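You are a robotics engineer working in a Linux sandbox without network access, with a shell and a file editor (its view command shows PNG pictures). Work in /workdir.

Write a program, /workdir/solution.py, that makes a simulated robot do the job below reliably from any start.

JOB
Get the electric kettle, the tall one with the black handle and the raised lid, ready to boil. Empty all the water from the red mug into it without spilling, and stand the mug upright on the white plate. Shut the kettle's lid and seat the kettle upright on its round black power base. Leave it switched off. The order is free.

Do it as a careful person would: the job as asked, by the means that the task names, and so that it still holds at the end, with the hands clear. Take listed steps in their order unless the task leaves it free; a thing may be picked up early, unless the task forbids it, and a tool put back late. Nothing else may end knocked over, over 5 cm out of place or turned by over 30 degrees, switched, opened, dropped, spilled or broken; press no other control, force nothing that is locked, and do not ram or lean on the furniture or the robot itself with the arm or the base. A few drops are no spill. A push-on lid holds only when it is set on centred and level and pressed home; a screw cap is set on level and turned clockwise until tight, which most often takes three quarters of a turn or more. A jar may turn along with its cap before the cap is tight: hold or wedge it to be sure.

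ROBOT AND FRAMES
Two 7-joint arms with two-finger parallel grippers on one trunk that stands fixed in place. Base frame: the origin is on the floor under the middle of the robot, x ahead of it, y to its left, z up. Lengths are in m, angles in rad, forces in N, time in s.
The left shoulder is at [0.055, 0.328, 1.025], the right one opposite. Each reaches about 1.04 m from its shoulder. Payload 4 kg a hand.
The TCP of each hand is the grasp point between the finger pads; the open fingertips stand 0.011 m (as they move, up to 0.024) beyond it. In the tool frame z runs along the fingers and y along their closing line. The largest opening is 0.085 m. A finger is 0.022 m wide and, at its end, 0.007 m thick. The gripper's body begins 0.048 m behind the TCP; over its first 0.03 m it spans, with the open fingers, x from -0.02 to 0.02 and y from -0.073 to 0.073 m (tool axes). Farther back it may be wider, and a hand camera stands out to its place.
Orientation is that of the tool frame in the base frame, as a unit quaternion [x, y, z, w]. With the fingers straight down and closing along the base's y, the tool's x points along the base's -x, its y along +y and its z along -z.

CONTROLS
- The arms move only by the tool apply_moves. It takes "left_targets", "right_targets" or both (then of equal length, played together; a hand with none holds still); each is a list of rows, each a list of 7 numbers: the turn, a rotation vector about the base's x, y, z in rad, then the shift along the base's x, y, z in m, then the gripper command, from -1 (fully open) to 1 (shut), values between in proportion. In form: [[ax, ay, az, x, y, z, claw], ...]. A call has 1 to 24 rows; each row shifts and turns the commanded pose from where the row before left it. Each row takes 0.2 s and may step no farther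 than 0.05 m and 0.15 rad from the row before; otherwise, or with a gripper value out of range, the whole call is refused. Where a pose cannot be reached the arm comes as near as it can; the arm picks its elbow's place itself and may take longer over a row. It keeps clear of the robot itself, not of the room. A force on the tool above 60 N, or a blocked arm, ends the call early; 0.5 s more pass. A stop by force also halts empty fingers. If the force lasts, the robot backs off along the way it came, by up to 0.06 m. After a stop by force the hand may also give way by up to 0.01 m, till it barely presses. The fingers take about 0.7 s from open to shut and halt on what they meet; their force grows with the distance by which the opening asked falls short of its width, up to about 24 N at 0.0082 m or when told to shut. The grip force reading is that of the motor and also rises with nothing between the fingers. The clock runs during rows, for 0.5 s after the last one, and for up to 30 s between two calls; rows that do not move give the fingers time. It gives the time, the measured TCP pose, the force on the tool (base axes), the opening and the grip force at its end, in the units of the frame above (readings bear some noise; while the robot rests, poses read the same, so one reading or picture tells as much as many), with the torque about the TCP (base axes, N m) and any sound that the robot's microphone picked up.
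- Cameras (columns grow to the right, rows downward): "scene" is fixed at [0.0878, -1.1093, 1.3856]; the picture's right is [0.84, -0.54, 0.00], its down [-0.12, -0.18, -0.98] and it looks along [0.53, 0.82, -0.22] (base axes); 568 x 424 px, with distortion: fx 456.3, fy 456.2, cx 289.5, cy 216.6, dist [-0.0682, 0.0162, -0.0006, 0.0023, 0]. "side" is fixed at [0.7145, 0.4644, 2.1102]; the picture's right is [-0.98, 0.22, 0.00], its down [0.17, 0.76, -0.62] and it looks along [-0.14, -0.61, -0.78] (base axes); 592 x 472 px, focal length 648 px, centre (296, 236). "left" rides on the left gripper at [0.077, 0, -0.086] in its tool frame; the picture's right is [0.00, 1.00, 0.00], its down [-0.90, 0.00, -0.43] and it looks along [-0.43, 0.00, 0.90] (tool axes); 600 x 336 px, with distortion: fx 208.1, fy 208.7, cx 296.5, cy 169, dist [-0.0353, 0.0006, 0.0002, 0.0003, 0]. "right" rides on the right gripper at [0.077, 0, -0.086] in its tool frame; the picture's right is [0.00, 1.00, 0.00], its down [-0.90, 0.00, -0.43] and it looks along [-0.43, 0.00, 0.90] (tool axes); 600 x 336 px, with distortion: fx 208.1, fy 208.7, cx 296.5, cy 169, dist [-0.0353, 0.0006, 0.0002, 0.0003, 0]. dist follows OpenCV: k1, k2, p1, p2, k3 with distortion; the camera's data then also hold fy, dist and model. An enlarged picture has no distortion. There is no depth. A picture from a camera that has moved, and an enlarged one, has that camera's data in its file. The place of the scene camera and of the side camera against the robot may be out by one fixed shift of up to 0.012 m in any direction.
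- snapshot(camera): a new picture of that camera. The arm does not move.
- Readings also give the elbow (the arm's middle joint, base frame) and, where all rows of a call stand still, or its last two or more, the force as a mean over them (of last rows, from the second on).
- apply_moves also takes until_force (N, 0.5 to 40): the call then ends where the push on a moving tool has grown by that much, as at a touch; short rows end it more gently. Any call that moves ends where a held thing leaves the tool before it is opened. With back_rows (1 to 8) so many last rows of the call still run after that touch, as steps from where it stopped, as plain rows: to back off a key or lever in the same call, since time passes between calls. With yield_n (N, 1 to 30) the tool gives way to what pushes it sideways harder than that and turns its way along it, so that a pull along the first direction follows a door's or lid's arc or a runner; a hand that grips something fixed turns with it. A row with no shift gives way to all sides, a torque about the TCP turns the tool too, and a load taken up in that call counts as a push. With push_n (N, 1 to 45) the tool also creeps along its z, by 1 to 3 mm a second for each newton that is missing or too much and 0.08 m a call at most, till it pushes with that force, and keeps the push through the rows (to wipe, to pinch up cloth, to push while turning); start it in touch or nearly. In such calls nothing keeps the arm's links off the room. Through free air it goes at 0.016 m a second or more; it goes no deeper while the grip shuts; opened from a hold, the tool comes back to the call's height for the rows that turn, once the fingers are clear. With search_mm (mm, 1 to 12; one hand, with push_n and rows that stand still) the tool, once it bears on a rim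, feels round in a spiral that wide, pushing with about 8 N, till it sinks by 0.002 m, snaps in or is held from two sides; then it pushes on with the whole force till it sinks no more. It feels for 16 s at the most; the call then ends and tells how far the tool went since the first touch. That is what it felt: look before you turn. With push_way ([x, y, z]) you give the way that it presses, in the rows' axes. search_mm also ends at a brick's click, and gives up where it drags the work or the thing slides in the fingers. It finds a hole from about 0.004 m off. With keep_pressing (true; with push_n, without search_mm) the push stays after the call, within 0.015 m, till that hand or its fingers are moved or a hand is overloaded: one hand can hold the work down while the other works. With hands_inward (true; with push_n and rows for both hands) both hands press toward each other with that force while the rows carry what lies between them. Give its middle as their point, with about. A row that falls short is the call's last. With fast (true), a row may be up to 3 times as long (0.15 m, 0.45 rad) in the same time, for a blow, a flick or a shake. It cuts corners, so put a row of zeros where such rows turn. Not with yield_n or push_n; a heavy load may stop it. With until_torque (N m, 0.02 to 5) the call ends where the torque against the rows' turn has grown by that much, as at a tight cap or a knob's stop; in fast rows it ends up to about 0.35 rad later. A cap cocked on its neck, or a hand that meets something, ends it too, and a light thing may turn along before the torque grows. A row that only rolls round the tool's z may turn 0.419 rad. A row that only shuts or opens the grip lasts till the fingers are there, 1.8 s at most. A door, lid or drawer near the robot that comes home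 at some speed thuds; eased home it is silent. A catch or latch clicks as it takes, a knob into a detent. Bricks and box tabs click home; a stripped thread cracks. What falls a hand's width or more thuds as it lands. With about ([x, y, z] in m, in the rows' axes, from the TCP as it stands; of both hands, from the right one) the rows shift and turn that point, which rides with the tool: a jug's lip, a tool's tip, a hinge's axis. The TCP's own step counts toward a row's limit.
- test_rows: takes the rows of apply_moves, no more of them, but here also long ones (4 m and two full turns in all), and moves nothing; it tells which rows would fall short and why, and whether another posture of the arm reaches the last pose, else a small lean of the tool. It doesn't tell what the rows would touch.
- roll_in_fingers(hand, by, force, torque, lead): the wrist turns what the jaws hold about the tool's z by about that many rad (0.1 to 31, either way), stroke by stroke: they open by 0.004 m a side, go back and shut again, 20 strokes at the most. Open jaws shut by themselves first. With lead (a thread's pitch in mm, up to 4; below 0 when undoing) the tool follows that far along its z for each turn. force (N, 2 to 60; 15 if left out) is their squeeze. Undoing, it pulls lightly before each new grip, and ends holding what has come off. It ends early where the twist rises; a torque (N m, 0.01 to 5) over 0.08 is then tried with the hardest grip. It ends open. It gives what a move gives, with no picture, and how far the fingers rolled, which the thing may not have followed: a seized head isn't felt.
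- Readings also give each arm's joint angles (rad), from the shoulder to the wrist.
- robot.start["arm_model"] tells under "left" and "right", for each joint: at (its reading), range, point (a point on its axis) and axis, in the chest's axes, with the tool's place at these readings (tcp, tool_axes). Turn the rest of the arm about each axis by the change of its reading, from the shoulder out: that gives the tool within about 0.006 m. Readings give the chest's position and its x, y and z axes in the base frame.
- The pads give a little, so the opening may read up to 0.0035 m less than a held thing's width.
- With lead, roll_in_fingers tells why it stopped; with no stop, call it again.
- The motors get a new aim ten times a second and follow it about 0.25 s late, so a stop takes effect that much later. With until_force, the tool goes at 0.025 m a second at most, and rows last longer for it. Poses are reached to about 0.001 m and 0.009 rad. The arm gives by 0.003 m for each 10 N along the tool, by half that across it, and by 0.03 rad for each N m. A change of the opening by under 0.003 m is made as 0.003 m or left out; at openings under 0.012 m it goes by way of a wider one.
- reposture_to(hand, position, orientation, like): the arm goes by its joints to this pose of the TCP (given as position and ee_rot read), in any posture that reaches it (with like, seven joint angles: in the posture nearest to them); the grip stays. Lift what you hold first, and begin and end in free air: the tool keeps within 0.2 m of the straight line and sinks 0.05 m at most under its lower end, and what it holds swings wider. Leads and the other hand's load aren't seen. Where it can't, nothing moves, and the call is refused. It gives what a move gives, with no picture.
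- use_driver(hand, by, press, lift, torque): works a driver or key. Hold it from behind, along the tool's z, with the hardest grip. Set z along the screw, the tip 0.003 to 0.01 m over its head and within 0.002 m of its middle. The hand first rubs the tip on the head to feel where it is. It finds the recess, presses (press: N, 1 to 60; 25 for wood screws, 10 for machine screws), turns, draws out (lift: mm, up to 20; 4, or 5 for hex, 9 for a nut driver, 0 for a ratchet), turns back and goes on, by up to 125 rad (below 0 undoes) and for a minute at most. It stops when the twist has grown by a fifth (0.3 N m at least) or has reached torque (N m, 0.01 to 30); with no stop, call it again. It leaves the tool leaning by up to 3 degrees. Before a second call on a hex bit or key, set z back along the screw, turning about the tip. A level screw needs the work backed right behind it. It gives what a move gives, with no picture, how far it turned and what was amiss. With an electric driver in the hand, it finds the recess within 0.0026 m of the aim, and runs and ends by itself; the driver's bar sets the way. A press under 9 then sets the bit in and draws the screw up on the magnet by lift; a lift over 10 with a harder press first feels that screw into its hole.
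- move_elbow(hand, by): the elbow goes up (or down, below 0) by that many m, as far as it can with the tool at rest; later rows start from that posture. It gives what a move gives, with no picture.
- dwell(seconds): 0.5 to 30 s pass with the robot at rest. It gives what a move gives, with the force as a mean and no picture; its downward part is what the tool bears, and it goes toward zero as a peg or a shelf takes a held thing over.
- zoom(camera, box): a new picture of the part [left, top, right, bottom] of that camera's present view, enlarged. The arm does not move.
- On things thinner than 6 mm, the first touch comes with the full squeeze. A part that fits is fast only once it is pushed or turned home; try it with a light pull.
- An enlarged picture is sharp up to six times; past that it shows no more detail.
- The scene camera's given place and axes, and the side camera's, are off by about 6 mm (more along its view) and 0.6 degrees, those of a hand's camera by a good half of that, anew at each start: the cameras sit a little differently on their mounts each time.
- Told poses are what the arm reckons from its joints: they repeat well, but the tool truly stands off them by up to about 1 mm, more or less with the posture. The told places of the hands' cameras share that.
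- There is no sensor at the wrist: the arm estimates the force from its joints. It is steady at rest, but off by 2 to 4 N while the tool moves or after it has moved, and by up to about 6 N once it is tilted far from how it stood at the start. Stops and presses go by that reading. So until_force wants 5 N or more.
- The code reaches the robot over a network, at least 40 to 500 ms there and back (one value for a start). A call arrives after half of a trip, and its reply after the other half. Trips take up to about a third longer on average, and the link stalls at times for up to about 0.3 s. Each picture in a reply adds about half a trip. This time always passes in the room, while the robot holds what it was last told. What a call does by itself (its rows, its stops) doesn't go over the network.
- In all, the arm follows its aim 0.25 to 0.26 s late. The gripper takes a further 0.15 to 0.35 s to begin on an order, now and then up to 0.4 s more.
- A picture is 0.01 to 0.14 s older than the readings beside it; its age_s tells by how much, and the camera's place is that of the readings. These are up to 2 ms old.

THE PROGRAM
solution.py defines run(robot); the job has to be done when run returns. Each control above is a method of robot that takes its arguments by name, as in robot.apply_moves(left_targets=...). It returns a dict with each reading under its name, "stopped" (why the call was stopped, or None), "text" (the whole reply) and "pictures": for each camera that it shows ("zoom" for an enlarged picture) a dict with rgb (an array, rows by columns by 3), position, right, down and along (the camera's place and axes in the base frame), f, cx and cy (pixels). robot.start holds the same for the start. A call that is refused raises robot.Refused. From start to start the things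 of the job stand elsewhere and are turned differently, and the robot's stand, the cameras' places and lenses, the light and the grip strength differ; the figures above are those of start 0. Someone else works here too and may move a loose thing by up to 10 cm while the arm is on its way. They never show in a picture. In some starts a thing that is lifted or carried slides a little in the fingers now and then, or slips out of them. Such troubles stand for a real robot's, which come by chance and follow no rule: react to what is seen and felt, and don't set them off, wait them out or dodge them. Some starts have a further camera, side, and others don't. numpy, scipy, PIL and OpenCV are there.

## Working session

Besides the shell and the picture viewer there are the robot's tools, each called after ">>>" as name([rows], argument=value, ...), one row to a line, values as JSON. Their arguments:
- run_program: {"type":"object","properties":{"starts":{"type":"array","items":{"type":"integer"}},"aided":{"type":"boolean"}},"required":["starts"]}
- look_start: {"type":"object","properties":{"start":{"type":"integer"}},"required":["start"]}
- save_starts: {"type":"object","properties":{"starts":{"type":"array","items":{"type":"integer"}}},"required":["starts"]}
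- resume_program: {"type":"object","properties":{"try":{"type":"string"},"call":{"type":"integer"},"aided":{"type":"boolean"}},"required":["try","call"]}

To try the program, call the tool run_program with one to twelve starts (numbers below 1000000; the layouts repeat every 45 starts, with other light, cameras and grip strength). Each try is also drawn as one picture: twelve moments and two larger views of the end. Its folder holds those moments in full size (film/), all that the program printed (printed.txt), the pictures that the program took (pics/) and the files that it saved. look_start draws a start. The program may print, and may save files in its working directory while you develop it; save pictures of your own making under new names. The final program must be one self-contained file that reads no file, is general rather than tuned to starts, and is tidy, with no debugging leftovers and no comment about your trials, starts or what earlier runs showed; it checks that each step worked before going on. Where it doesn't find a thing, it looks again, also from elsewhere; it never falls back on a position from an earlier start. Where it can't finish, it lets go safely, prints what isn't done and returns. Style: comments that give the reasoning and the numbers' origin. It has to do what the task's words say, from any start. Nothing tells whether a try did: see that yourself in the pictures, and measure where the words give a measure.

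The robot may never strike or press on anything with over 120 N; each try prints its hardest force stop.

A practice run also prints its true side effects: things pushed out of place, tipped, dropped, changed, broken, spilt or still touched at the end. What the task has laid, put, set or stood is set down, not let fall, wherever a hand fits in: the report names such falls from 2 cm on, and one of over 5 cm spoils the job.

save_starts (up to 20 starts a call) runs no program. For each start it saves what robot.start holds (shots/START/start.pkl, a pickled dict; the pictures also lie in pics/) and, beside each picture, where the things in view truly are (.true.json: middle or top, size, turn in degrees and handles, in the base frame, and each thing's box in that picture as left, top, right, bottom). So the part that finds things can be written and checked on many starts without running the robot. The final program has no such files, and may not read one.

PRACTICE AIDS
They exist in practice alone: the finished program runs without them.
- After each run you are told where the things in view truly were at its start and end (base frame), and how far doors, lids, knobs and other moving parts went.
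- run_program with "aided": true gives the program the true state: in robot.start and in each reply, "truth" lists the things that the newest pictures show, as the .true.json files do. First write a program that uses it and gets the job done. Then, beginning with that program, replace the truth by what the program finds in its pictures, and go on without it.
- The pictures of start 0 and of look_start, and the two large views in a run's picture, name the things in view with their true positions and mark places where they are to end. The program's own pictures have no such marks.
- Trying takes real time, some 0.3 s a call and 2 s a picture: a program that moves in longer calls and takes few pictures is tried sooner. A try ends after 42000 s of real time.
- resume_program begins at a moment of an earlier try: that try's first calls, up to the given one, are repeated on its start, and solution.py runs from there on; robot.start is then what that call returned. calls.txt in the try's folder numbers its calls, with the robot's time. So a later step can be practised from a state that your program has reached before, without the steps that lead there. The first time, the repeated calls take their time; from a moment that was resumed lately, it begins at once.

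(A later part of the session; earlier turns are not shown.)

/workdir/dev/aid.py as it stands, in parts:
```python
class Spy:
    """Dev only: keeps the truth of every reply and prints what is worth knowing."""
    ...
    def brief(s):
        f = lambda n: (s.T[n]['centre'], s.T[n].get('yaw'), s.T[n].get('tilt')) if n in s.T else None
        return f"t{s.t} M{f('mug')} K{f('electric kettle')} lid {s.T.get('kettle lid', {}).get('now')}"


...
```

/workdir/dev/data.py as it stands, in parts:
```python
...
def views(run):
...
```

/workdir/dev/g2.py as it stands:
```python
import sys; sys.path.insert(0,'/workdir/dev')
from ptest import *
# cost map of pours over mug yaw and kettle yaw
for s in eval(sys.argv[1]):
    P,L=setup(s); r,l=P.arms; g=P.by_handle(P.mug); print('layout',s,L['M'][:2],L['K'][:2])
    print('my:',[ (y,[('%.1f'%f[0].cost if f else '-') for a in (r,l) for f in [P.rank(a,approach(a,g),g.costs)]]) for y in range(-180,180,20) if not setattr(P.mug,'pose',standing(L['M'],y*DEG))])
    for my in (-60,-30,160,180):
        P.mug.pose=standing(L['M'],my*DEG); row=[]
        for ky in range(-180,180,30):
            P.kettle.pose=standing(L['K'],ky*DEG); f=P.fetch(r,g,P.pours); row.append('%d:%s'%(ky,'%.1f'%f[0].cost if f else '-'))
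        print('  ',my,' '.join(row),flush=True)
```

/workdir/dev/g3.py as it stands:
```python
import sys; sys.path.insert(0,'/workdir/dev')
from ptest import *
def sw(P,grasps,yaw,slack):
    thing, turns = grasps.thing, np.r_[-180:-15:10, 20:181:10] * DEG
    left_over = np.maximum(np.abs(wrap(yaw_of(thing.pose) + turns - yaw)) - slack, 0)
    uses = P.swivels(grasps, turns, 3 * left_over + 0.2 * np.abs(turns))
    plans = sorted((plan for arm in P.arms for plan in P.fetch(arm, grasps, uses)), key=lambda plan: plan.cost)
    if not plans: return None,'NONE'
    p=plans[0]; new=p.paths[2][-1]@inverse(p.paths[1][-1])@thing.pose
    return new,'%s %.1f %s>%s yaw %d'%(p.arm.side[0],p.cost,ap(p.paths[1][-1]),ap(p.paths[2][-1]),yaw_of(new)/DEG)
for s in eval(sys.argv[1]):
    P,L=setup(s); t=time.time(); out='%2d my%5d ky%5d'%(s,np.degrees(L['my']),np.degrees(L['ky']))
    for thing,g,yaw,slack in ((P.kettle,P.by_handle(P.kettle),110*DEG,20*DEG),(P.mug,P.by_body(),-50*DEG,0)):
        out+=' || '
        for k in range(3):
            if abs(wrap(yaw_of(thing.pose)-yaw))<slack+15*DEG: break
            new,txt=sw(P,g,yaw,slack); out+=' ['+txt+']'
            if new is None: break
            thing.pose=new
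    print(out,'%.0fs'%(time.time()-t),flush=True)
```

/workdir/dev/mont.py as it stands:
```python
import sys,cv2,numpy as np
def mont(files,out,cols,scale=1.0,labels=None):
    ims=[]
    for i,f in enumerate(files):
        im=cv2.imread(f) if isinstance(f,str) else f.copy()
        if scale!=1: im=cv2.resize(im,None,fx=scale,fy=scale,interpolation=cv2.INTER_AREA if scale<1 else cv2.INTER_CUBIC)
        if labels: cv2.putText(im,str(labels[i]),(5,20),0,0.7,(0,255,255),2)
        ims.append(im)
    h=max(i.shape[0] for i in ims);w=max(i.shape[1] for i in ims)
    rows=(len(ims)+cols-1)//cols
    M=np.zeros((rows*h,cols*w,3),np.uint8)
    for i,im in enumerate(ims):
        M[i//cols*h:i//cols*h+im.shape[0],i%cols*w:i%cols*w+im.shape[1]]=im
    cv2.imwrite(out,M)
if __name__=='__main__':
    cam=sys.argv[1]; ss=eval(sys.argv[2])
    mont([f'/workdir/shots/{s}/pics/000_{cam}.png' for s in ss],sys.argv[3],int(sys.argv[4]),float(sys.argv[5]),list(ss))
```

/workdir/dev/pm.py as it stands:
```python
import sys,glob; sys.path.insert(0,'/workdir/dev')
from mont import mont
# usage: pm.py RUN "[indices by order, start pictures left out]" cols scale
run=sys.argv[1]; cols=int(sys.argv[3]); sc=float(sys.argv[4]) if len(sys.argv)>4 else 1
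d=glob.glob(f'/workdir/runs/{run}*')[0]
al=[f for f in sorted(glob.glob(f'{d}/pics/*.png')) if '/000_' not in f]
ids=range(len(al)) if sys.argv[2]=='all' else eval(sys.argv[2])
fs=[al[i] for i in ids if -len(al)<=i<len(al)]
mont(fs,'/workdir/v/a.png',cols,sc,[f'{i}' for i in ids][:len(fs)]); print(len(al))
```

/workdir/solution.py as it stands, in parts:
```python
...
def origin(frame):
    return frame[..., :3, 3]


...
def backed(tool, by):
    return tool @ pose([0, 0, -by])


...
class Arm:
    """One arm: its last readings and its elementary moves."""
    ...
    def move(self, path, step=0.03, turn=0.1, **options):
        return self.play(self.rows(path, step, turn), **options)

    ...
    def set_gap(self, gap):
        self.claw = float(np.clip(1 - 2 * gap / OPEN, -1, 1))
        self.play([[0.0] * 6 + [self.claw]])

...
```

>>> run_program(starts=[0,1,2,4], aided=true)

```text
start 0: the program ran to its end; ended at 76 s after 21 calls; force stops 0; side effects: none; picture: runs/019_start0/film.png
truly, at the start (base frame, m): mug middle [0.496, -0.259, 0.967], turned 126.0 degrees; electric kettle middle [0.629, -0.089, 1.031], turned -170.0 degrees; side plate middle [0.567, -0.514, 0.93], turned 83.0 degrees; kettle lid middle [0.61, -0.093, 1.195], turned to 81.9 degrees (shut 0.0, open 82.0); kettle base middle [0.828, -0.568, 0.931], turned -83.0 degrees; hob screw middle [0.59, 0.34, 0.928], turned -90.0 degrees; hob screw middle [0.586, 0.25, 0.923], turned -87.0 degrees; hob screw middle [0.612, 0.282, 0.923], turned 47.0 degrees; blanking cap middle [0.62, 0.47, 0.944], turned -90.0 degrees; gas union middle [0.62, 0.47, 0.935], turned -90.0 degrees; kettle switch middle [0.563, -0.101, 0.942], turned to -0.0 degrees (shut 0.0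, open 14.0); insulating tape middle [0.6, 0.12, 0.929], turned -90.0 degrees; tool drawer middle [0.515, 0.319, 0.774], slid to 0.0 (shut 0.0, open 0.42); hob screw middle [0.704, 0.32, 0.932], turned -90.0 degrees; cross-head screwdriver middle [0.55, 0.68, 0.934], turned 86.0 degrees; screw dish middle [0.72, 0.32, 0.933], turned -90.0 degrees
truly, at the end (base frame, m): mug middle [0.496, -0.259, 0.967], turned 126.0 degrees; electric kettle middle [0.626, -0.064, 1.031], turned 125.0 degrees; side plate middle [0.567, -0.514, 0.93], turned 83.0 degrees; kettle lid middle [0.614, -0.048, 1.195], turned to 81.8 degrees (shut 0.0, open 82.0); kettle base middle [0.828, -0.568, 0.931], turned -83.0 degrees; kettle switch middle [0.588, -0.009, 0.942], turned to 0.0 degrees (shut 0.0, open 14.0); blanking cap middle [0.62, 0.47, 0.944], turned -90.0 degrees; insulating tape middle [0.6, 0.12, 0.929], turned -90.0 degrees; hob screw middle [0.59, 0.34, 0.928], turned -90.0 degrees
truly, parts that move: kettle lid turns from 0 (shut) to 82 (open) degrees: 81.9 at the start, 81.8 to 82 on the way, 81.8 at the end; kettle switch turns from 0 (shut) to 14 (open) degrees: -0 at the start, -0 to -0 on the way, 0 at the end; tool drawer slides from 0 (shut) to 420 (open) mm: 0 at the start, 0 to 0 on the way, 0 at the end

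start 1: the program ran to its end; ended at 149 s after 52 calls; force stops 0; side effects: mug tipped; picture: runs/019_start1/film.png
truly, at the start (base frame, m): mug middle [0.465, -0.202, 0.967], turned -165.0 degrees; electric kettle middle [0.538, -0.034, 1.031], turned -167.0 degrees; side plate middle [0.511, -0.388, 0.93], turned -175.0 degrees; kettle lid middle [0.519, -0.039, 1.195], turned to 81.9 degrees (shut 0.0, open 82.0); kettle base middle [0.713, -0.412, 0.939], turned -131.0 degrees; hob screw middle [0.536, 0.3, 0.923], turned -87.0 degrees; hob screw middle [0.54, 0.39, 0.928], turned -90.0 degrees; hob screw middle [0.562, 0.332, 0.923], turned 47.0 degrees; insulating tape middle [0.55, 0.17, 0.929], turned -90.0 degrees; blanking cap middle [0.57, 0.52, 0.944], turned -90.0 degrees; gas union middle [0.57, 0.52, 0.935], turned -90.0 degrees; kettle cord middle [0.666, -0.298, 0.946]; hob screw middle [0.654, 0.37, 0.932], turned -90.0 degrees; kettle switch middle [0.472, -0.049, 0.942], turned to -0.0 degrees (shut 0.0, open 14.0); screw dish middle [0.67, 0.37, 0.933], turned -90.0 degrees; hob screw middle [0.68, 0.356, 0.932], turned -90.0 degrees
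truly, at the end (base frame, m): mug middle [0.501, -0.399, 0.982], turned -54.0 degrees; electric kettle middle [0.538, -0.034, 1.031], turned -167.0 degrees; side plate middle [0.511, -0.388, 0.93], turned -175.0 degrees; kettle lid middle [0.519, -0.039, 1.195], turned to 81.9 degrees (shut 0.0, open 82.0); kettle base middle [0.713, -0.411, 0.939], turned -131.0 degrees; hob screw middle [0.54, 0.39, 0.928], turned -90.0 degrees; hob screw middle [0.562, 0.332, 0.923], turned 47.0 degrees; hob screw middle [0.536, 0.3, 0.923], turned -87.0 degrees; blanking cap middle [0.57, 0.52, 0.944], turned -90.0 degrees
truly, parts that move: kettle lid turns from 0 (shut) to 82 (open) degrees: 81.9 at the start, 81.9 to 81.9 on the way, 81.9 at the end; kettle switch turns from 0 (shut) to 14 (open) degrees: -0 at the start, -0 to -0 on the way, 0 at the end; tool drawer slides from 0 (shut) to 420 (open) mm: 0 at the start, 0 to 0 on the way, 0 at the end; extension switch turns from -10 (shut) to 10 (open) degrees: 10 at the start, 10 to 10 on the way, 10 at the end; microwave door turns from 0 (shut) to 95 (open) degrees: 0 at the start, 0 to 0 on the way, 0 at the end

start 2: the program ran to its end; ended at 98 s after 38 calls; force stops 0; side effects: mug tipped; mug was dropped, not set down; picture: runs/019_start2/film.png
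truly, at the start (base frame, m): mug middle [0.543, -0.176, 0.967], turned -28.0 degrees; electric kettle middle [0.538, 0.02, 1.031], turned 153.0 degrees; side plate middle [0.563, -0.471, 0.93], turned -21.0 degrees; kettle lid middle [0.521, 0.028, 1.195], turned to 81.9 degrees (shut 0.0, open 82.0); kettle base middle [0.68, -0.615, 0.931], turned 130.0 degrees; hob screw middle [0.586, 0.3, 0.923], turned -87.0 degrees; hob screw middle [0.59, 0.39, 0.928], turned -90.0 degrees; hob screw middle [0.612, 0.332, 0.923], turned 47.0 degrees; insulating tape middle [0.6, 0.17, 0.929], turned -90.0 degrees; kettle switch middle [0.479, 0.051, 0.942], turned to -0.0 degrees (shut 0.0, open 14.0); blanking cap middle [0.62, 0.52, 0.944], turned -90.0 degrees; gas union middle [0.62, 0.52, 0.935], turned -90.0 degrees; tool drawer middle [0.515, 0.369, 0.774], slid to 0.0 (shut 0.0, open 0.42); hob screw middle [0.704, 0.37, 0.932], turned -90.0 degrees; screw dish middle [0.72, 0.37, 0.933], turned -90.0 degrees; cooker knob middle [0.725, 0.2, 0.931], turned 178.0 degrees
truly, at the end (base frame, m): mug middle [0.611, -0.504, 0.961], turned -43.0 degrees; electric kettle middle [0.538, 0.02, 1.031], turned 152.0 degrees; side plate middle [0.563, -0.471, 0.93], turned -21.0 degrees; kettle lid middle [0.521, 0.028, 1.195], turned to 81.9 degrees (shut 0.0, open 82.0); kettle base middle [0.68, -0.615, 0.931], turned 130.0 degrees; microwave door middle [0.625, -0.863, 1.11], turned to 0.0 degrees (shut 0.0, open 95.0); hob screw middle [0.59, 0.39, 0.928], turned -90.0 degrees; hob screw middle [0.586, 0.3, 0.923], turned -87.0 degrees; hob screw middle [0.612, 0.332, 0.923], turned 47.0 degrees
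truly, parts that move: kettle lid turns from 0 (shut) to 82 (open) degrees: 81.9 at the start, 81.9 to 81.9 on the way, 81.9 at the end; kettle switch turns from 0 (shut) to 14 (open) degrees: -0 at the start, -0 to -0 on the way, 0 at the end; tool drawer slides from 0 (shut) to 420 (open) mm: 0 at the start, 0 to 0 on the way, 0 at the end; extension switch turns from -10 (shut) to 10 (open) degrees: 10 at the start, 10 to 10 on the way, 10 at the end; microwave door turns from 0 (shut) to 95 (open) degrees: 0 at the start, 0 to 0 on the way, 0 at the end

start 4: the program ran to its end; ended at 84 s after 38 calls; force stops 0; side effects: mug tipped; mug was dropped, not set down; picture: runs/019_start4/film.png
truly, at the start (base frame, m): mug middle [0.572, -0.25, 0.967], turned -84.0 degrees; electric kettle middle [0.579, -0.048, 1.031], turned 23.0 degrees; side plate middle [0.569, -0.555, 0.93], turned 84.0 degrees; kettle lid middle [0.596, -0.04, 1.195], turned to 81.9 degrees (shut 0.0, open 82.0); kettle base middle [0.793, -0.346, 0.932], turned 169.0 degrees; hob screw middle [0.586, 0.25, 0.923], turned -87.0 degrees; hob screw middle [0.612, 0.282, 0.923], turned 47.0 degrees; blanking cap middle [0.62, 0.47, 0.944], turned -90.0 degrees; gas union middle [0.62, 0.47, 0.935], turned -90.0 degrees; insulating tape middle [0.6, 0.12, 0.929], turned -90.0 degrees; tool drawer middle [0.515, 0.319, 0.774], slid to 0.0 (shut 0.0, open 0.42); hob screw middle [0.704, 0.32, 0.932], turned -90.0 degrees; cross-head screwdriver middle [0.55, 0.68, 0.934], turned 86.0 degrees; screw dish middle [0.72, 0.32, 0.933], turned -90.0 degrees; hob screw middle [0.724, 0.335, 0.927], turned 48.0 degrees; hob screw middle [0.73, 0.306, 0.932], turned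 -90.0 degrees
truly, at the end (base frame, m): mug middle [0.596, -0.613, 0.961], turned -67.0 degrees; electric kettle middle [0.579, -0.048, 1.031], turned 23.0 degrees; side plate middle [0.569, -0.555, 0.93], turned 84.0 degrees; kettle lid middle [0.596, -0.04, 1.195], turned to 81.9 degrees (shut 0.0, open 82.0); kettle base middle [0.793, -0.346, 0.932], turned 169.0 degrees; microwave door middle [0.625, -0.913, 1.11], turned to 0.0 degrees (shut 0.0, open 95.0); blanking cap middle [0.62, 0.47, 0.944], turned -90.0 degrees
truly, parts that move: kettle lid turns from 0 (shut) to 82 (open) degrees: 81.9 at the start, 81.9 to 81.9 on the way, 81.9 at the end; tool drawer slides from 0 (shut) to 420 (open) mm: 0 at the start, 0 to 0 on the way, 0 at the end; kettle switch turns from 0 (shut) to 14 (open) degrees: -0 at the start, -0 to -0 on the way, 0 at the end; extension switch turns from -10 (shut) to 10 (open) degrees: 10 at the start, 10 to 10 on the way, 10 at the end; microwave door turns from 0 (shut) to 95 (open) degrees: 0 at the start, 0 to 0 on the way, 0 at the end
```

```bash
cd /workdir; for s in 0 1 2 4; do echo == $s; cut -c1-230 runs/019_start$s/out.txt; done
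```

```text
== 0
-- _survey
-- empty_mug
pour plan 4.873644325703467 -0.8726646259971648 1.9198621771937625
gripped 0.0256 [ 5.  -1.   0.6] t38.9 M([0.496, -0.259, 0.967], 126.0, 0) K([0.627, -0.09, 1.031], -170.0, 1) lid 82.0
carry 0.0256 [-2.6 -1.8 -0.2] None t43.6 M([0.496, -0.259, 0.967], 126.0, 0) K([0.626, -0.064, 1.031], 125.0, 0) lid 81.8
RETRY the kettle had to be turned first t49.1 M([0.496, -0.259, 0.967], 126.0, 0) K([0.626, -0.064, 1.031], 125.0, 0) lid 81.8
-- empty_mug
MOVED kettle [-0.01  -0.006  0.001]
pour plan 2.372917922603361 -0.8726646259971648 None
RETRY no way found for the arm t49.1 M([0.496, -0.259, 0.967], 126.0, 0) K([0.626, -0.064, 1.031], 125.0, 0) lid 81.8
-- empty_mug
pour plan 2.372917922603361 -0.8726646259971648 None
RETRY no way found for the arm t49.1 M([0.496, -0.259, 0.967], 126.0, 0) K([0.626, -0.064, 1.031], 125.0, 0) lid 81.8
-- empty_mug
pour plan 2.372917922603361 -0.8726646259971648 None
RETRY no way found for the arm t49.1 M([0.496, -0.259, 0.967], 126.0, 0) K([0.626, -0.064, 1.031], 125.0, 0) lid 81.8
-- empty_mug
pour plan 2.372917922603361 -0.8726646259971648 None
RETRY no way found for the arm t49.1 M([0.496, -0.259, 0.967], 126.0, 0) K([0.626, -0.064, 1.031], 125.0, 0) lid 81.8
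-- empty_mug
pour plan 2.372917922603361 -0.8726646259971648 None
RETRY no way found for the arm t49.1 M([0.496, -0.259, 0.967], 126.0, 0) K([0.626, -0.064, 1.031], 125.0, 0) lid 81.8
== 1
-- _survey
-- empty_mug
pour plan 4.262272531993161 -0.8726646259971648 None
gripped 0.0792 [-1.   1.9 -1.1] t54.8 M([0.465, -0.201, 0.968], -165.0, 0) K([0.538, -0.034, 1.031], -167.0, 0) lid 81.9
carry 0.0792 [-0.4 -0.8 -0.6] None t63.2 M([0.494, -0.213, 0.968], -55.0, 0) K([0.538, -0.034, 1.031], -167.0, 0) lid 81.9
RETRY the mug had to be turned first t69.2 M([0.494, -0.213, 0.967], -55.0, 0) K([0.538, -0.034, 1.031], -167.0, 0) lid 81.9
-- empty_mug
pour plan 3.3156076833355335 None None
gripped 0.0144 [-1.1  1.   2.8] t89.1 M([0.494, -0.213, 0.968], -55.0, 0) K([0.538, -0.034, 1.031], -167.0, 0) lid 81.9
carry 0.014 [-0.7 -0.8 -6.1] None t91.3 M([0.493, -0.214, 0.98], -53.0, 3) K([0.538, -0.034, 1.031], -167.0, 0) lid 81.9
carry 0.014 [-0.1 -1.  -7.9] None t97.2 M([0.493, -0.214, 1.242], -53.0, 3) K([0.538, -0.034, 1.031], -167.0, 0) lid 81.9
MUG SLID [-0.0006  0.0002 -0.    ] 3 0.47656897724568964
carry 0.0124 [ 0.3 -1.5 -6.3] None t102.8 M([0.622, -0.066, 1.241], -25.0, 13) K([0.538, -0.034, 1.031], -167.0, 0) lid 81.9
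MUG SLID [-0.0021 -0.0043 -0.0022] 13 0.20421101172911665
carry 0.0124 [ 0.2 -0.4 -6.4] None t110.2 M([0.636, -0.075, 1.248], -20.0, 60) K([0.538, -0.034, 1.031], -167.0, 0) lid 81.9
MUG SLID [-0.0011  0.0015  0.0009] 60 54.64601686769234
carry 0.0124 [ 0.9  0.2 -4.1] None t117.8 M([0.595, -0.05, 1.264], 136.0, 114) K([0.538, -0.034, 1.031], -167.0, 0) lid 81.9
MUG SLID [ 0.0001  0.     -0.0001] 114 110.1993611306419
carry 0.012 [-0.6  0.4 -3.8] None t127.8 M([0.665, -0.095, 1.241], -25.0, 20) K([0.538, -0.034, 1.031], -167.0, 0) lid 81.9
-- place_mug
MUG SLID [-0.0006 -0.0016 -0.    ] 20 0.4797822485348223
carry 0.012 [-0.1  0.2 -2.6] None t139.4 M([0.514, -0.407, 1.0], -75.0, 20) K([0.538, -0.034, 1.031], -167.0, 0) lid 81.9
MUG SLID [-0.0001 -0.0004 -0.0004] 20 0.26527898838909464
down 0.012 [ 0.8  0.7 -2. ] t142.5 M([0.514, -0.407, 0.986], -75.0, 20) K([0.538, -0.034, 1.031], -167.0, 0) lid 81.9
Traceback (most recent call last):
  File "solution.py", line 1159, in run
    try: job.work()
         ~~~~~~~~^^
  File "solution.py", line 1063, in work
    step()
    ~~~~^^
  File "solution.py", line 965, in place_mug
    self.eyes.look(mug, plate)
    ~~~~~~~~~~~~~~^^^^^^^^^^^^
  File "solution.py", line 1173, in _look
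    s.sync(things)
    ~~~~~~^^^^^^^^
  File "solution.py", line 1132, in sync
    if t.name == 'mug' and not arm and (s.robot.T['mug']['tilt'] > 30 or new[2, 3] < 0.85): raise Failed('mug down')
                                                                                            ^^^^^^^^^^^^^^^^^^^^^^^^
<run_path>.Failed: mug down
== 2
-- _survey
-- empty_mug
pour plan 1.4218640926584991 None None
gripped 0.0127 [1.6 2.4 1.7] t34.2 M([0.542, -0.176, 0.968], -28.0, 0) K([0.538, 0.02, 1.031], 153.0, 0) lid 81.9
carry 0.0127 [ 0.8  2.3 -4. ] None t36.3 M([0.54, -0.184, 0.975], -15.0, 7) K([0.538, 0.02, 1.031], 153.0, 0) lid 81.9
MUG SLID [-0.0035 -0.0079 -0.0045] 7 0.7659259142289918
carry 0.0127 [ 1.4  3.  -4.4] None t42.7 M([0.54, -0.184, 1.224], -15.0, 6) K([0.538, 0.02, 1.031], 153.0, 0) lid 81.9
MUG SLID [ 0.0005  0.0001 -0.0004] 6 0.4853706650635999
carry 0.0127 [ 0.4  1.1 -3.6] None t47.5 M([0.612, -0.041, 1.223], -17.0, 6) K([0.538, 0.02, 1.031], 153.0, 0) lid 81.9
MUG SLID [ 0.     -0.0003  0.0007] 6 0.006809919485817424
carry 0.0125 [ 0.8  0.6 -4.7] None t55.2 M([0.621, -0.049, 1.228], -1.0, 60) K([0.538, 0.02, 1.031], 152.0, 0) lid 81.9
MUG SLID [ 0.0006  0.0012 -0.0012] 60 54.803260836698726
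carry 0.0125 [ 1.8 -0.2 -1.1] None t63.3 M([0.593, -0.014, 1.242], 79.0, 116) K([0.538, 0.02, 1.031], 152.0, 0) lid 81.9
MUG SLID [ 0.0006  0.002  -0.0012] 116 110.28865052243822
carry 0.0125 [ 0.5  2.2 -2.4] None t74.0 M([0.646, -0.076, 1.222], -22.0, 6) K([0.538, 0.02, 1.031], 152.0, 0) lid 81.9
-- place_mug
MUG SLID [ 0.0002  0.0004 -0.0001] 6 0.09838214892041214
carry 0.0125 [ 1.8  0.4 -2.6] None t86.7 M([0.562, -0.49, 0.998], -82.0, 6) K([0.538, 0.02, 1.031], 152.0, 0) lid 81.9
MUG SLID [-0.0005 -0.     -0.0009] 6 0.15003298953640798
down 0.0125 [ 0.7 -0.5 -1. ] t90.4 M([0.562, -0.49, 0.978], -82.0, 5) K([0.538, 0.02, 1.031], 152.0, 0) lid 81.9
Traceback (most recent call last):
  File "solution.py", line 1159, in run
    try: job.work()
         ~~~~~~~~^^
  File "solution.py", line 1063, in work
    step()
    ~~~~^^
  File "solution.py", line 965, in place_mug
    self.eyes.look(mug, plate)
    ~~~~~~~~~~~~~~^^^^^^^^^^^^
  File "solution.py", line 1173, in _look
    s.sync(things)
    ~~~~~~^^^^^^^^
  File "solution.py", line 1132, in sync
    if t.name == 'mug' and not arm and (s.robot.T['mug']['tilt'] > 30 or new[2, 3] < 0.85): raise Failed('mug down')
                                                                                            ^^^^^^^^^^^^^^^^^^^^^^^^
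<run_path>.Failed: mug down
== 4
-- _survey
-- empty_mug
pour plan 3.4655317285639393 None None
gripped 0.0141 [-0.5 -0.3  1.8] t33.2 M([0.572, -0.249, 0.968], -84.0, 1) K([0.579, -0.048, 1.031], 23.0, 0) lid 81.9
carry 0.0129 [-0.9  1.7 -5.9] None t34.9 M([0.567, -0.251, 0.978], -79.0, 11) K([0.579, -0.048, 1.031], 23.0, 0) lid 81.9
MUG SLID [-0.0049  0.0002 -0.0007] 11 1.10405467895334
carry 0.0129 [-0.6  2.1 -6.9] None t39.8 M([0.566, -0.252, 1.208], -79.0, 10) K([0.579, -0.048, 1.031], 23.0, 0) lid 81.9
MUG SLID [-0.0006  0.     -0.0006] 10 0.3890419463970688
carry 0.0123 [-2.1  0.3 -6. ] None t43.0 M([0.534, -0.126, 1.207], -99.0, 11) K([0.579, -0.048, 1.031], 23.0, 0) lid 81.9
MUG SLID [-0.0012  0.0006  0.0007] 11 0.27140794566549503
carry 0.0123 [-2.3  0.5 -7.2] None t49.5 M([0.532, -0.138, 1.213], -93.0, 59) K([0.579, -0.048, 1.031], 23.0, 0) lid 81.9
MUG SLID [0.0004 0.0001 0.0003] 59 54.79829977321336
carry 0.0123 [-3.   1.3 -4.6] None t56.1 M([0.541, -0.094, 1.23], 58.0, 114) K([0.579, -0.048, 1.031], 23.0, 0) lid 81.9
MUG SLID [-0.0008  0.0005 -0.0003] 114 110.20906014920405
carry 0.0123 [-1.7 -0.2 -4. ] None t65.0 M([0.521, -0.174, 1.207], -99.0, 11) K([0.579, -0.048, 1.031], 23.0, 0) lid 81.9
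-- place_mug
MUG SLID [-0.0003 -0.0003 -0.0007] 11 0.14955944198231555
carry 0.0123 [-1.2  1.2 -3. ] None t75.2 M([0.566, -0.574, 0.998], -93.0, 11) K([0.579, -0.048, 1.031], 23.0, 0) lid 81.9
MUG SLID [ 0.0004  0.0004 -0.0005] 11 0.20305718698715633
down 0.0123 [-2.5  1.7 -2.6] t78.0 M([0.566, -0.574, 0.979], -93.0, 10) K([0.579, -0.048, 1.031], 23.0, 0) lid 81.9
Traceback (most recent call last):
  File "solution.py", line 1159, in run
    try: job.work()
         ~~~~~~~~^^
  File "solution.py", line 1063, in work
    step()
    ~~~~^^
  File "solution.py", line 965, in place_mug
    self.eyes.look(mug, plate)
    ~~~~~~~~~~~~~~^^^^^^^^^^^^
  File "solution.py", line 1173, in _look
    s.sync(things)
    ~~~~~~^^^^^^^^
  File "solution.py", line 1132, in sync
    if t.name == 'mug' and not arm and (s.robot.T['mug']['tilt'] > 30 or new[2, 3] < 0.85): raise Failed('mug down')
                                                                                            ^^^^^^^^^^^^^^^^^^^^^^^^
<run_path>.Failed: mug down
```

View /workdir/runs/019_start2/film.png

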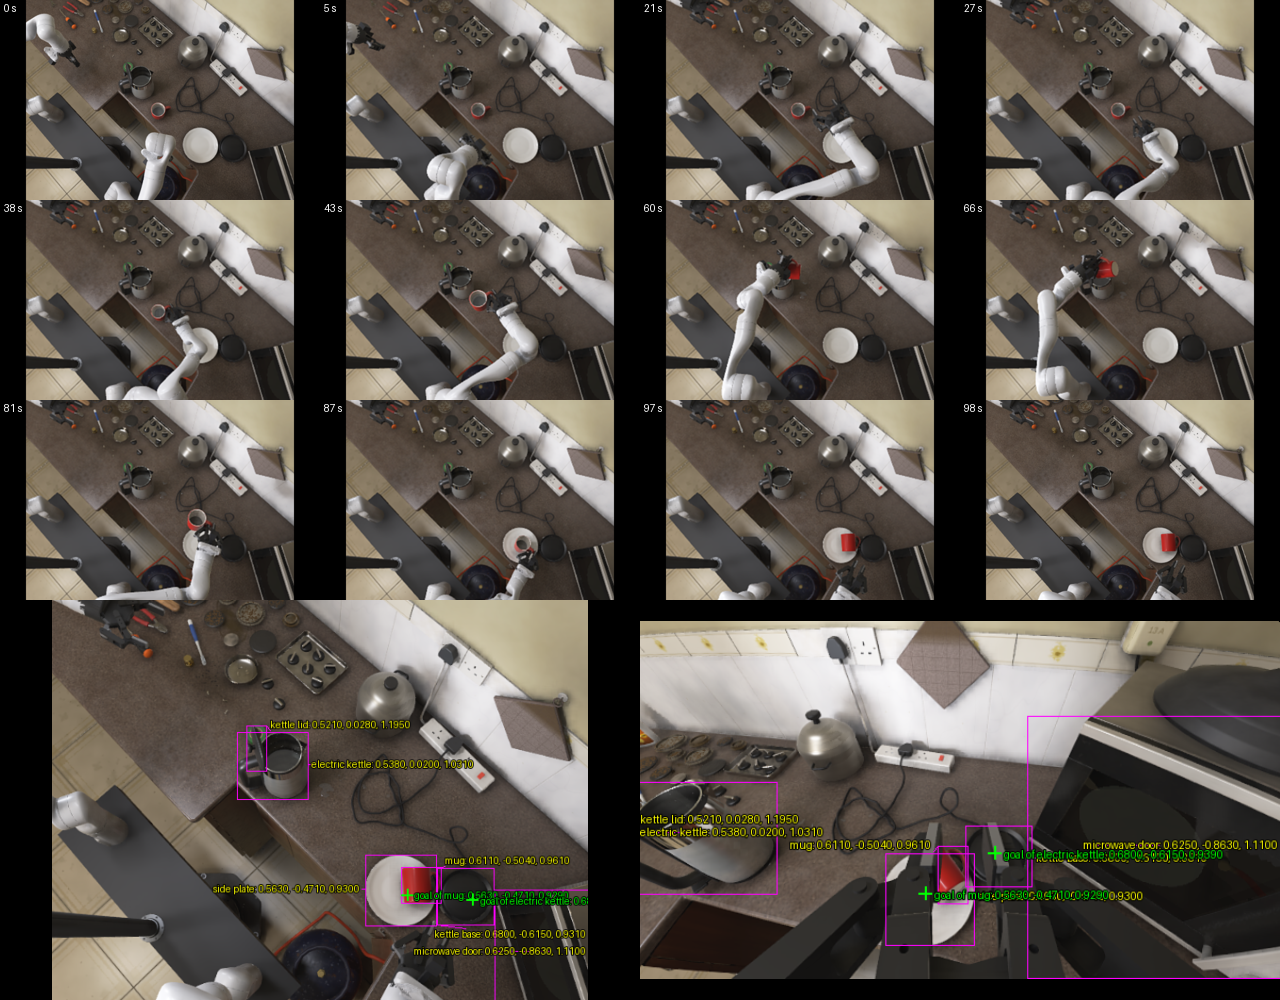

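```bash
cd /workdir && python3 dev/pm.py 019_start2 all 4 0.62; tail -12 runs/019_start2/calls.txt
```

```text
11
27 66.6 s zoom
28 70.5 s apply_moves
29 74.0 s apply_moves
30 74.5 s zoom
31 75.2 s test_rows
32 81.0 s apply_moves
33 86.7 s apply_moves
34 87.1 s zoom
35 90.4 s apply_moves
36 92.0 s apply_moves
37 97.3 s apply_moves
38 97.7 s zoom
```

View /workdir/v/a.png

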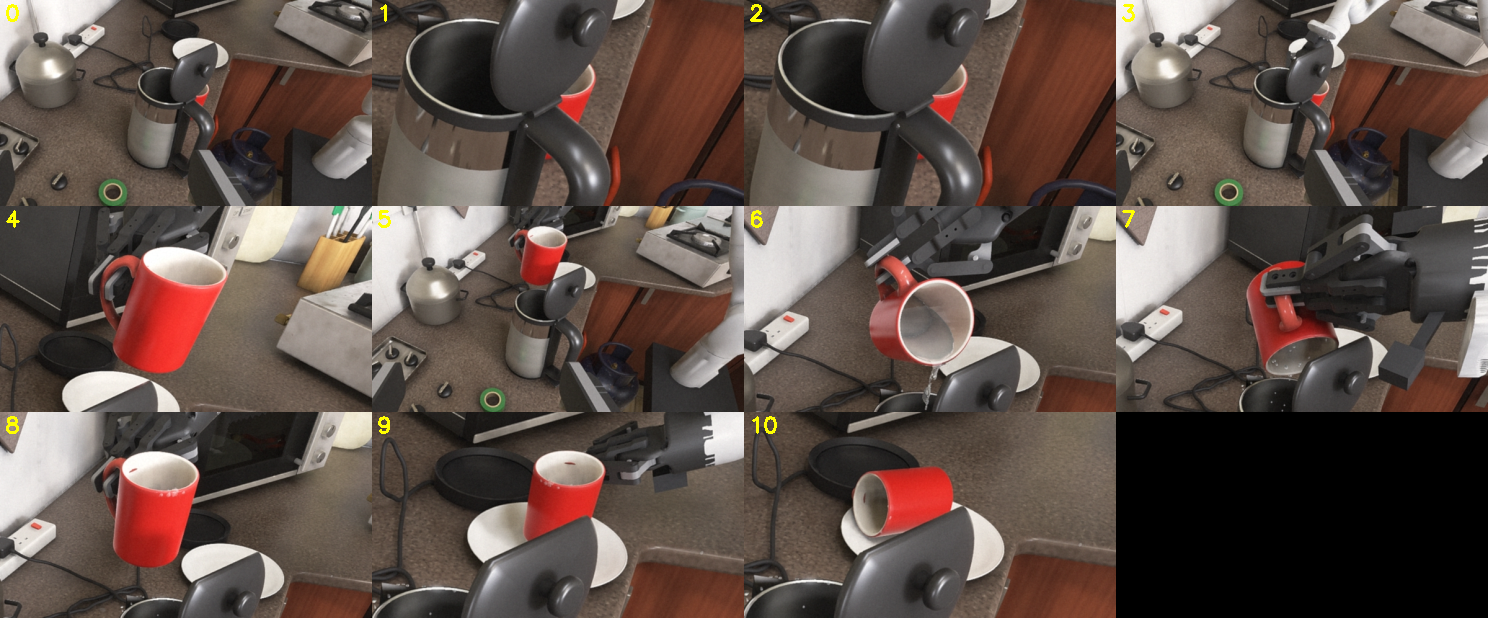

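```bash
cd /workdir && cat > dev/e8.py <<'E'

def run(robot):
    r = Spy(robot); a = Arm(r, 'right'); l = Arm(r, 'left'); a.claw = 1.0
    def shot():
        r.snapshot(camera='right'); r.zoom(camera='left', box=[260, 20, 400, 100]); print(origin(a.pose).round(4), a.gap, a.force, r.brief())
    shot()
    a.set_gap(0.024); shot()
    for i in range(5):
        a.move(backed(a.pose, 0.01)); shot()
E
cat src/[a-e]_*.py dev/aid.py dev/e8.py > solution.py; python3 - <<'E'
import json,glob
print(sorted(glob.glob('/workdir/runs/019_start2/pics/*'))[-4:])
E
```

```text
['/workdir/runs/019_start2/pics/047_zoom.json', '/workdir/runs/019_start2/pics/047_zoom.png', '/workdir/runs/019_start2/pics/053_zoom.json', '/workdir/runs/019_start2/pics/053_zoom.png']
```

>>> resume_program(try="019_start2", call=35, aided=true)

```text
start 2: the program ran to its end; ended at 109 s after 20 calls; force stops 0; side effects: mug is still touched; picture: runs/020_start2/film.png
truly, at the start (base frame, m): mug middle [0.543, -0.176, 0.967], turned -28.0 degrees; electric kettle middle [0.538, 0.02, 1.031], turned 153.0 degrees; side plate middle [0.563, -0.471, 0.93], turned -21.0 degrees; kettle lid middle [0.521, 0.028, 1.195], turned to 81.9 degrees (shut 0.0, open 82.0); kettle base middle [0.68, -0.615, 0.931], turned 130.0 degrees; hob screw middle [0.586, 0.3, 0.923], turned -87.0 degrees; hob screw middle [0.59, 0.39, 0.928], turned -90.0 degrees; hob screw middle [0.612, 0.332, 0.923], turned 47.0 degrees; insulating tape middle [0.6, 0.17, 0.929], turned -90.0 degrees; kettle switch middle [0.479, 0.051, 0.942], turned to -0.0 degrees (shut 0.0, open 14.0); blanking cap middle [0.62, 0.52, 0.944], turned -90.0 degrees; gas union middle [0.62, 0.52, 0.935], turned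 -90.0 degrees; tool drawer middle [0.515, 0.369, 0.774], slid to 0.0 (shut 0.0, open 0.42); hob screw middle [0.704, 0.37, 0.932], turned -90.0 degrees; screw dish middle [0.72, 0.37, 0.933], turned -90.0 degrees; cooker knob middle [0.725, 0.2, 0.931], turned 178.0 degrees
truly, at the end (base frame, m): mug middle [0.536, -0.504, 0.984], turned -103.0 degrees; electric kettle middle [0.538, 0.02, 1.031], turned 152.0 degrees; side plate middle [0.563, -0.471, 0.93], turned -21.0 degrees; kettle lid middle [0.521, 0.028, 1.195], turned to 81.9 degrees (shut 0.0, open 82.0); kettle base middle [0.68, -0.615, 0.931], turned 130.0 degrees; microwave door middle [0.625, -0.863, 1.11], turned to 0.0 degrees (shut 0.0, open 95.0); kettle cord middle [0.754, -0.305, 0.936]; stove hose coupling middle [0.334, -0.882, 0.97], turned -127.0 degrees; hob screw middle [0.59, 0.39, 0.928], turned -90.0 degrees; hob screw middle [0.586, 0.3, 0.923], turned -87.0 degrees; hob screw middle [0.612, 0.332, 0.923], turned 47.0 degrees
truly, parts that move: kettle lid turns from 0 (shut) to 82 (open) degrees: 81.9 at the start, 81.9 to 81.9 on the way, 81.9 at the end; kettle switch turns from 0 (shut) to 14 (open) degrees: -0 at the start, -0 to -0 on the way, 0 at the end; tool drawer slides from 0 (shut) to 420 (open) mm: 0 at the start, 0 to 0 on the way, 0 at the end; extension switch turns from -10 (shut) to 10 (open) degrees: 10 at the start, 10 to 10 on the way, 10 at the end; microwave door turns from 0 (shut) to 95 (open) degrees: 0 at the start, 0 to 0 on the way, 0 at the end
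[ 0.5605 -0.5417  0.9929] 0.0125 [ 0.7 -0.5 -1. ] t90.4 M([0.562, -0.49, 0.978], -82.0, 5) K([0.538, 0.02, 1.031], 152.0, 0) lid 81.9
[ 0.56   -0.5413  0.993 ] 0.0237 [ 0.7 -1.   0.2] t93.2 M([0.561, -0.488, 0.975], -83.0, 2) K([0.538, 0.02, 1.031], 152.0, 0) lid 81.9
[ 0.5524 -0.5432  0.9969] 0.0237 [ 0.6 -0.4 -0.6] t96.1 M([0.558, -0.492, 0.976], -86.0, 3) K([0.538, 0.02, 1.031], 152.0, 0) lid 81.9
[ 0.5435 -0.5443  1.0011] 0.0237 [ 0.8  0.5 -0.6] t98.8 M([0.553, -0.495, 0.978], -91.0, 5) K([0.538, 0.02, 1.031], 152.0, 0) lid 81.9
[ 0.534  -0.5456  1.0058] 0.0237 [0.9 0.2 0.2] t101.8 M([0.547, -0.498, 0.98], -93.0, 8) K([0.538, 0.02, 1.031], 152.0, 0) lid 81.9
[ 0.5253 -0.5469  1.0097] 0.0237 [ 1.2 -0.7 -0.2] t104.5 M([0.541, -0.5, 0.983], -95.0, 12) K([0.538, 0.02, 1.031], 152.0, 0) lid 81.9
[ 0.5168 -0.5487  1.0138] 0.0237 [ 0.5 -1.2 -0.9] t107.4 M([0.536, -0.504, 0.984], -103.0, 14) K([0.538, 0.02, 1.031], 152.0, 0) lid 81.9
```

```bash
cd /workdir; cut -c1-200 runs/020_start2/printed.txt; python3 dev/pm.py 020_start2 "range(-14,0)" 4 0.62
```

```text
[ 0.5605 -0.5417  0.9929] 0.0125 [ 0.7 -0.5 -1. ] t90.4 M([0.562, -0.49, 0.978], -82.0, 5) K([0.538, 0.02, 1.031], 152.0, 0) lid 81.9
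[ 0.56   -0.5413  0.993 ] 0.0237 [ 0.7 -1.   0.2] t93.2 M([0.561, -0.488, 0.975], -83.0, 2) K([0.538, 0.02, 1.031], 152.0, 0) lid 81.9
[ 0.5524 -0.5432  0.9969] 0.0237 [ 0.6 -0.4 -0.6] t96.1 M([0.558, -0.492, 0.976], -86.0, 3) K([0.538, 0.02, 1.031], 152.0, 0) lid 81.9
[ 0.5435 -0.5443  1.0011] 0.0237 [ 0.8  0.5 -0.6] t98.8 M([0.553, -0.495, 0.978], -91.0, 5) K([0.538, 0.02, 1.031], 152.0, 0) lid 81.9
[ 0.534  -0.5456  1.0058] 0.0237 [0.9 0.2 0.2] t101.8 M([0.547, -0.498, 0.98], -93.0, 8) K([0.538, 0.02, 1.031], 152.0, 0) lid 81.9
[ 0.5253 -0.5469  1.0097] 0.0237 [ 1.2 -0.7 -0.2] t104.5 M([0.541, -0.5, 0.983], -95.0, 12) K([0.538, 0.02, 1.031], 152.0, 0) lid 81.9
[ 0.5168 -0.5487  1.0138] 0.0237 [ 0.5 -1.2 -0.9] t107.4 M([0.536, -0.504, 0.984], -103.0, 14) K([0.538, 0.02, 1.031], 152.0, 0) lid 81.9
14
```

View /workdir/v/a.png

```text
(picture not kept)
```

```bash
cd /workdir
nproc; uptime; ps aux --sort=-%cpu | head -5
```

```text
2
 12:31:22 up  4:51,  0 users,  load average: 0.00, 0.00, 0.00
USER       PID %CPU %MEM    VSZ   RSS TTY      STAT START   TIME COMMAND
root         1  0.2  0.3  65264 12960 ?        S<Ll 07:39   0:50 /process_api --firecracker-init --addr 0.0.0.0:2024 --max-ws-buffer-size 32768 --block-local-connections --log-vsock-port 5002 --control-vsock-port 5001 --listen-vsock-port 2024 --tcp-readiness-only --auth-required
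root      3903  0.2  0.0      0     0 ?        I    12:23   0:00 [kdamond.0]
root      2919  0.0  0.0      0     0 ?        I    09:55   0:00 [kworker/0:0-virtio_vsock]
```

```bash
cd /workdir && cat dev/mont.py; python3 - <<'E'
import sys; sys.path.insert(0,'dev')
from data import *
V=views('018_start3')
for i,v in enumerate(V): print(i,v.e['side'][0],v.e['what'],v.size,int(v.focal[0]),end=' | ')
mont([V[i].f for i in (0,5,10,15,20,25)],'v/a.png',3,0.85,[str(i) for i in (0,5,10,15,20,25)])
E
```

```text
import sys,cv2,numpy as np
def mont(files,out,cols,scale=1.0,labels=None):
    ims=[]
    for i,f in enumerate(files):
        im=cv2.imread(f) if isinstance(f,str) else f.copy()
        if scale!=1: im=cv2.resize(im,None,fx=scale,fy=scale,interpolation=cv2.INTER_AREA if scale<1 else cv2.INTER_CUBIC)
        if labels: cv2.putText(im,str(labels[i]),(5,20),0,0.7,(0,255,255),2)
        ims.append(im)
    h=max(i.shape[0] for i in ims);w=max(i.shape[1] for i in ims)
    rows=(len(ims)+cols-1)//cols
    M=np.zeros((rows*h,cols*w,3),np.uint8)
    for i,im in enumerate(ims):
        M[i//cols*h:i//cols*h+im.shape[0],i%cols*w:i%cols*w+im.shape[1]]=im
    cv2.imwrite(out,M)
if __name__=='__main__':
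    cam=sys.argv[1]; ss=eval(sys.argv[2])
    mont([f'/workdir/shots/{s}/pics/000_{cam}.png' for s in ss],sys.argv[3],int(sys.argv[4]),float(sys.argv[5]),list(ss))
0 r survey [600 336] 208 | 1 r survey mug [600 332] 773 | 2 r survey kettle [600 332] 307 | 3 r survey plate [600 332] 675 | 4 r survey power base [600 332] 954 | 5 r survey [600 336] 208 | 6 r survey mug [600 332] 690 | 7 r survey kettle [600 332] 317 | 8 r survey plate [600 332] 762 | 9 r survey power base [600 332] 1225 | 10 r survey [600 336] 208 | 11 r survey mug [600 332] 840 | 12 r survey kettle [600 332] 422 | 13 r survey plate [600 332] 648 | 14 r survey power base [600 332] 1093 | 15 l survey [600 336] 208 | 16 l survey mug [600 332] 796 | 17 l survey kettle [600 332] 362 | 18 l survey plate [600 332] 832 | 19 l survey power base [600 332] 1209 | 20 l survey [600 336] 208 | 21 l survey mug [600 332] 959 | 22 l survey kettle [600 332] 349 | 23 l survey plate [600 332] 1219 | 24 l survey power base [600 332] 1227 | 25 l survey [600 336] 208 | 26 l survey mug [600 332] 1115 | 27 l survey kettle [600 332] 440 | 28 l survey plate [600 332] 1203 | 29 l survey power base [600 332] 1213 | 30 r mug [600 332] 840 | 31 l mug [600 332] 1115 | 32 r kettle [600 332] 422 | 33 l kettle [600 332] 440 | 34 r mug [600 332] 310 | 35 l mug [600 332] 1115 | 36 r mug [600 332] 249 | 37 l mug [600 332] 1115 | 38 r mug [600 336] 208 | 39 l mug [600 332] 1115 | 40 r mug [600 336] 208 | 41 l mug [600 332] 1114 | 42 l kettle [600 332] 440 | 43 r mug [600 336] 208 | 44 l mug [600 332] 770 | 45 r kettle [600 332] 303 | 46 l kettle [600 332] 440 | 47 r mug [600 336] 208 | 48 l mug [600 332] 719 | 49 r mug [600 336] 208 | 50 l mug [600 332] 629 | 51 r mug [600 336] 208 | 52 l mug [600 332] 856 | 53 l plate [600 332] 1203 | 54 r mug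 [600 336] 208 | 55 l mug [600 332] 1173 | 
```

View /workdir/v/a.png

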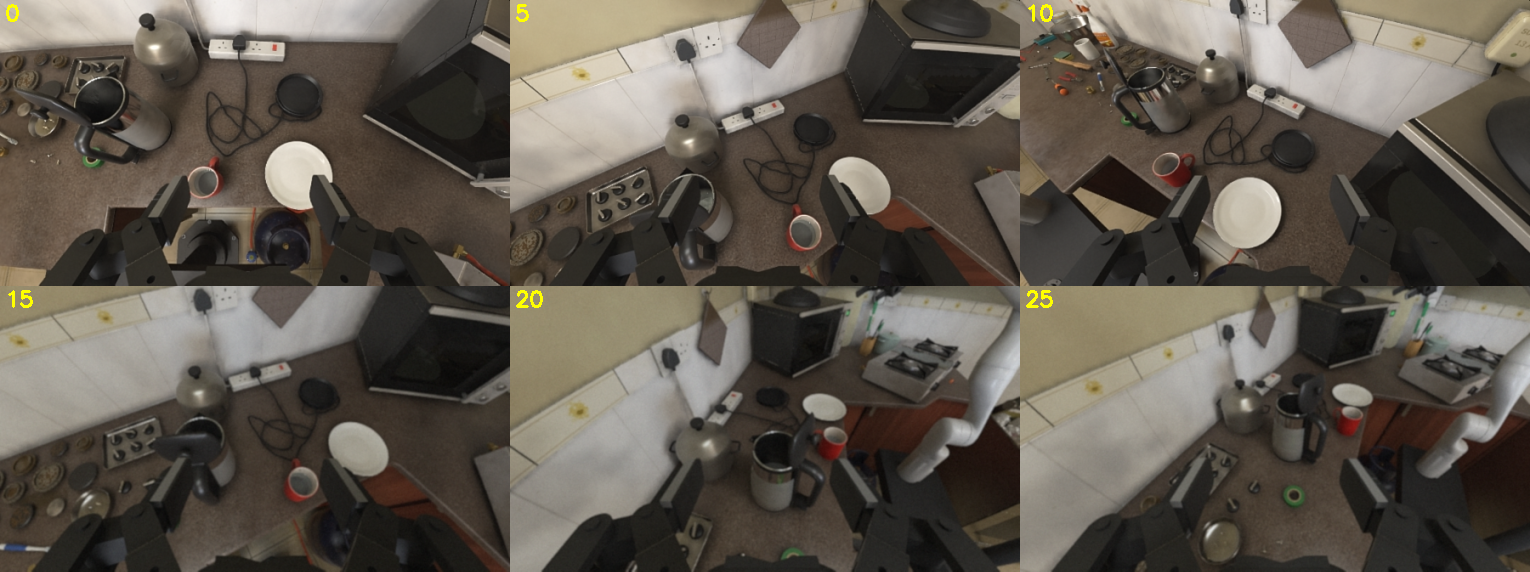

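```bash
cd /workdir && python3 - <<'E'
import sys; sys.path.insert(0,'dev')
from data import *
V=views('018_start3')
ids=(1,2,3,4,11,12,13,14,21,22,23,24)
mont([V[i].f for i in ids],'v/a.png',3,0.85,[str(i) for i in ids])
E
```

```text
(no output)
```

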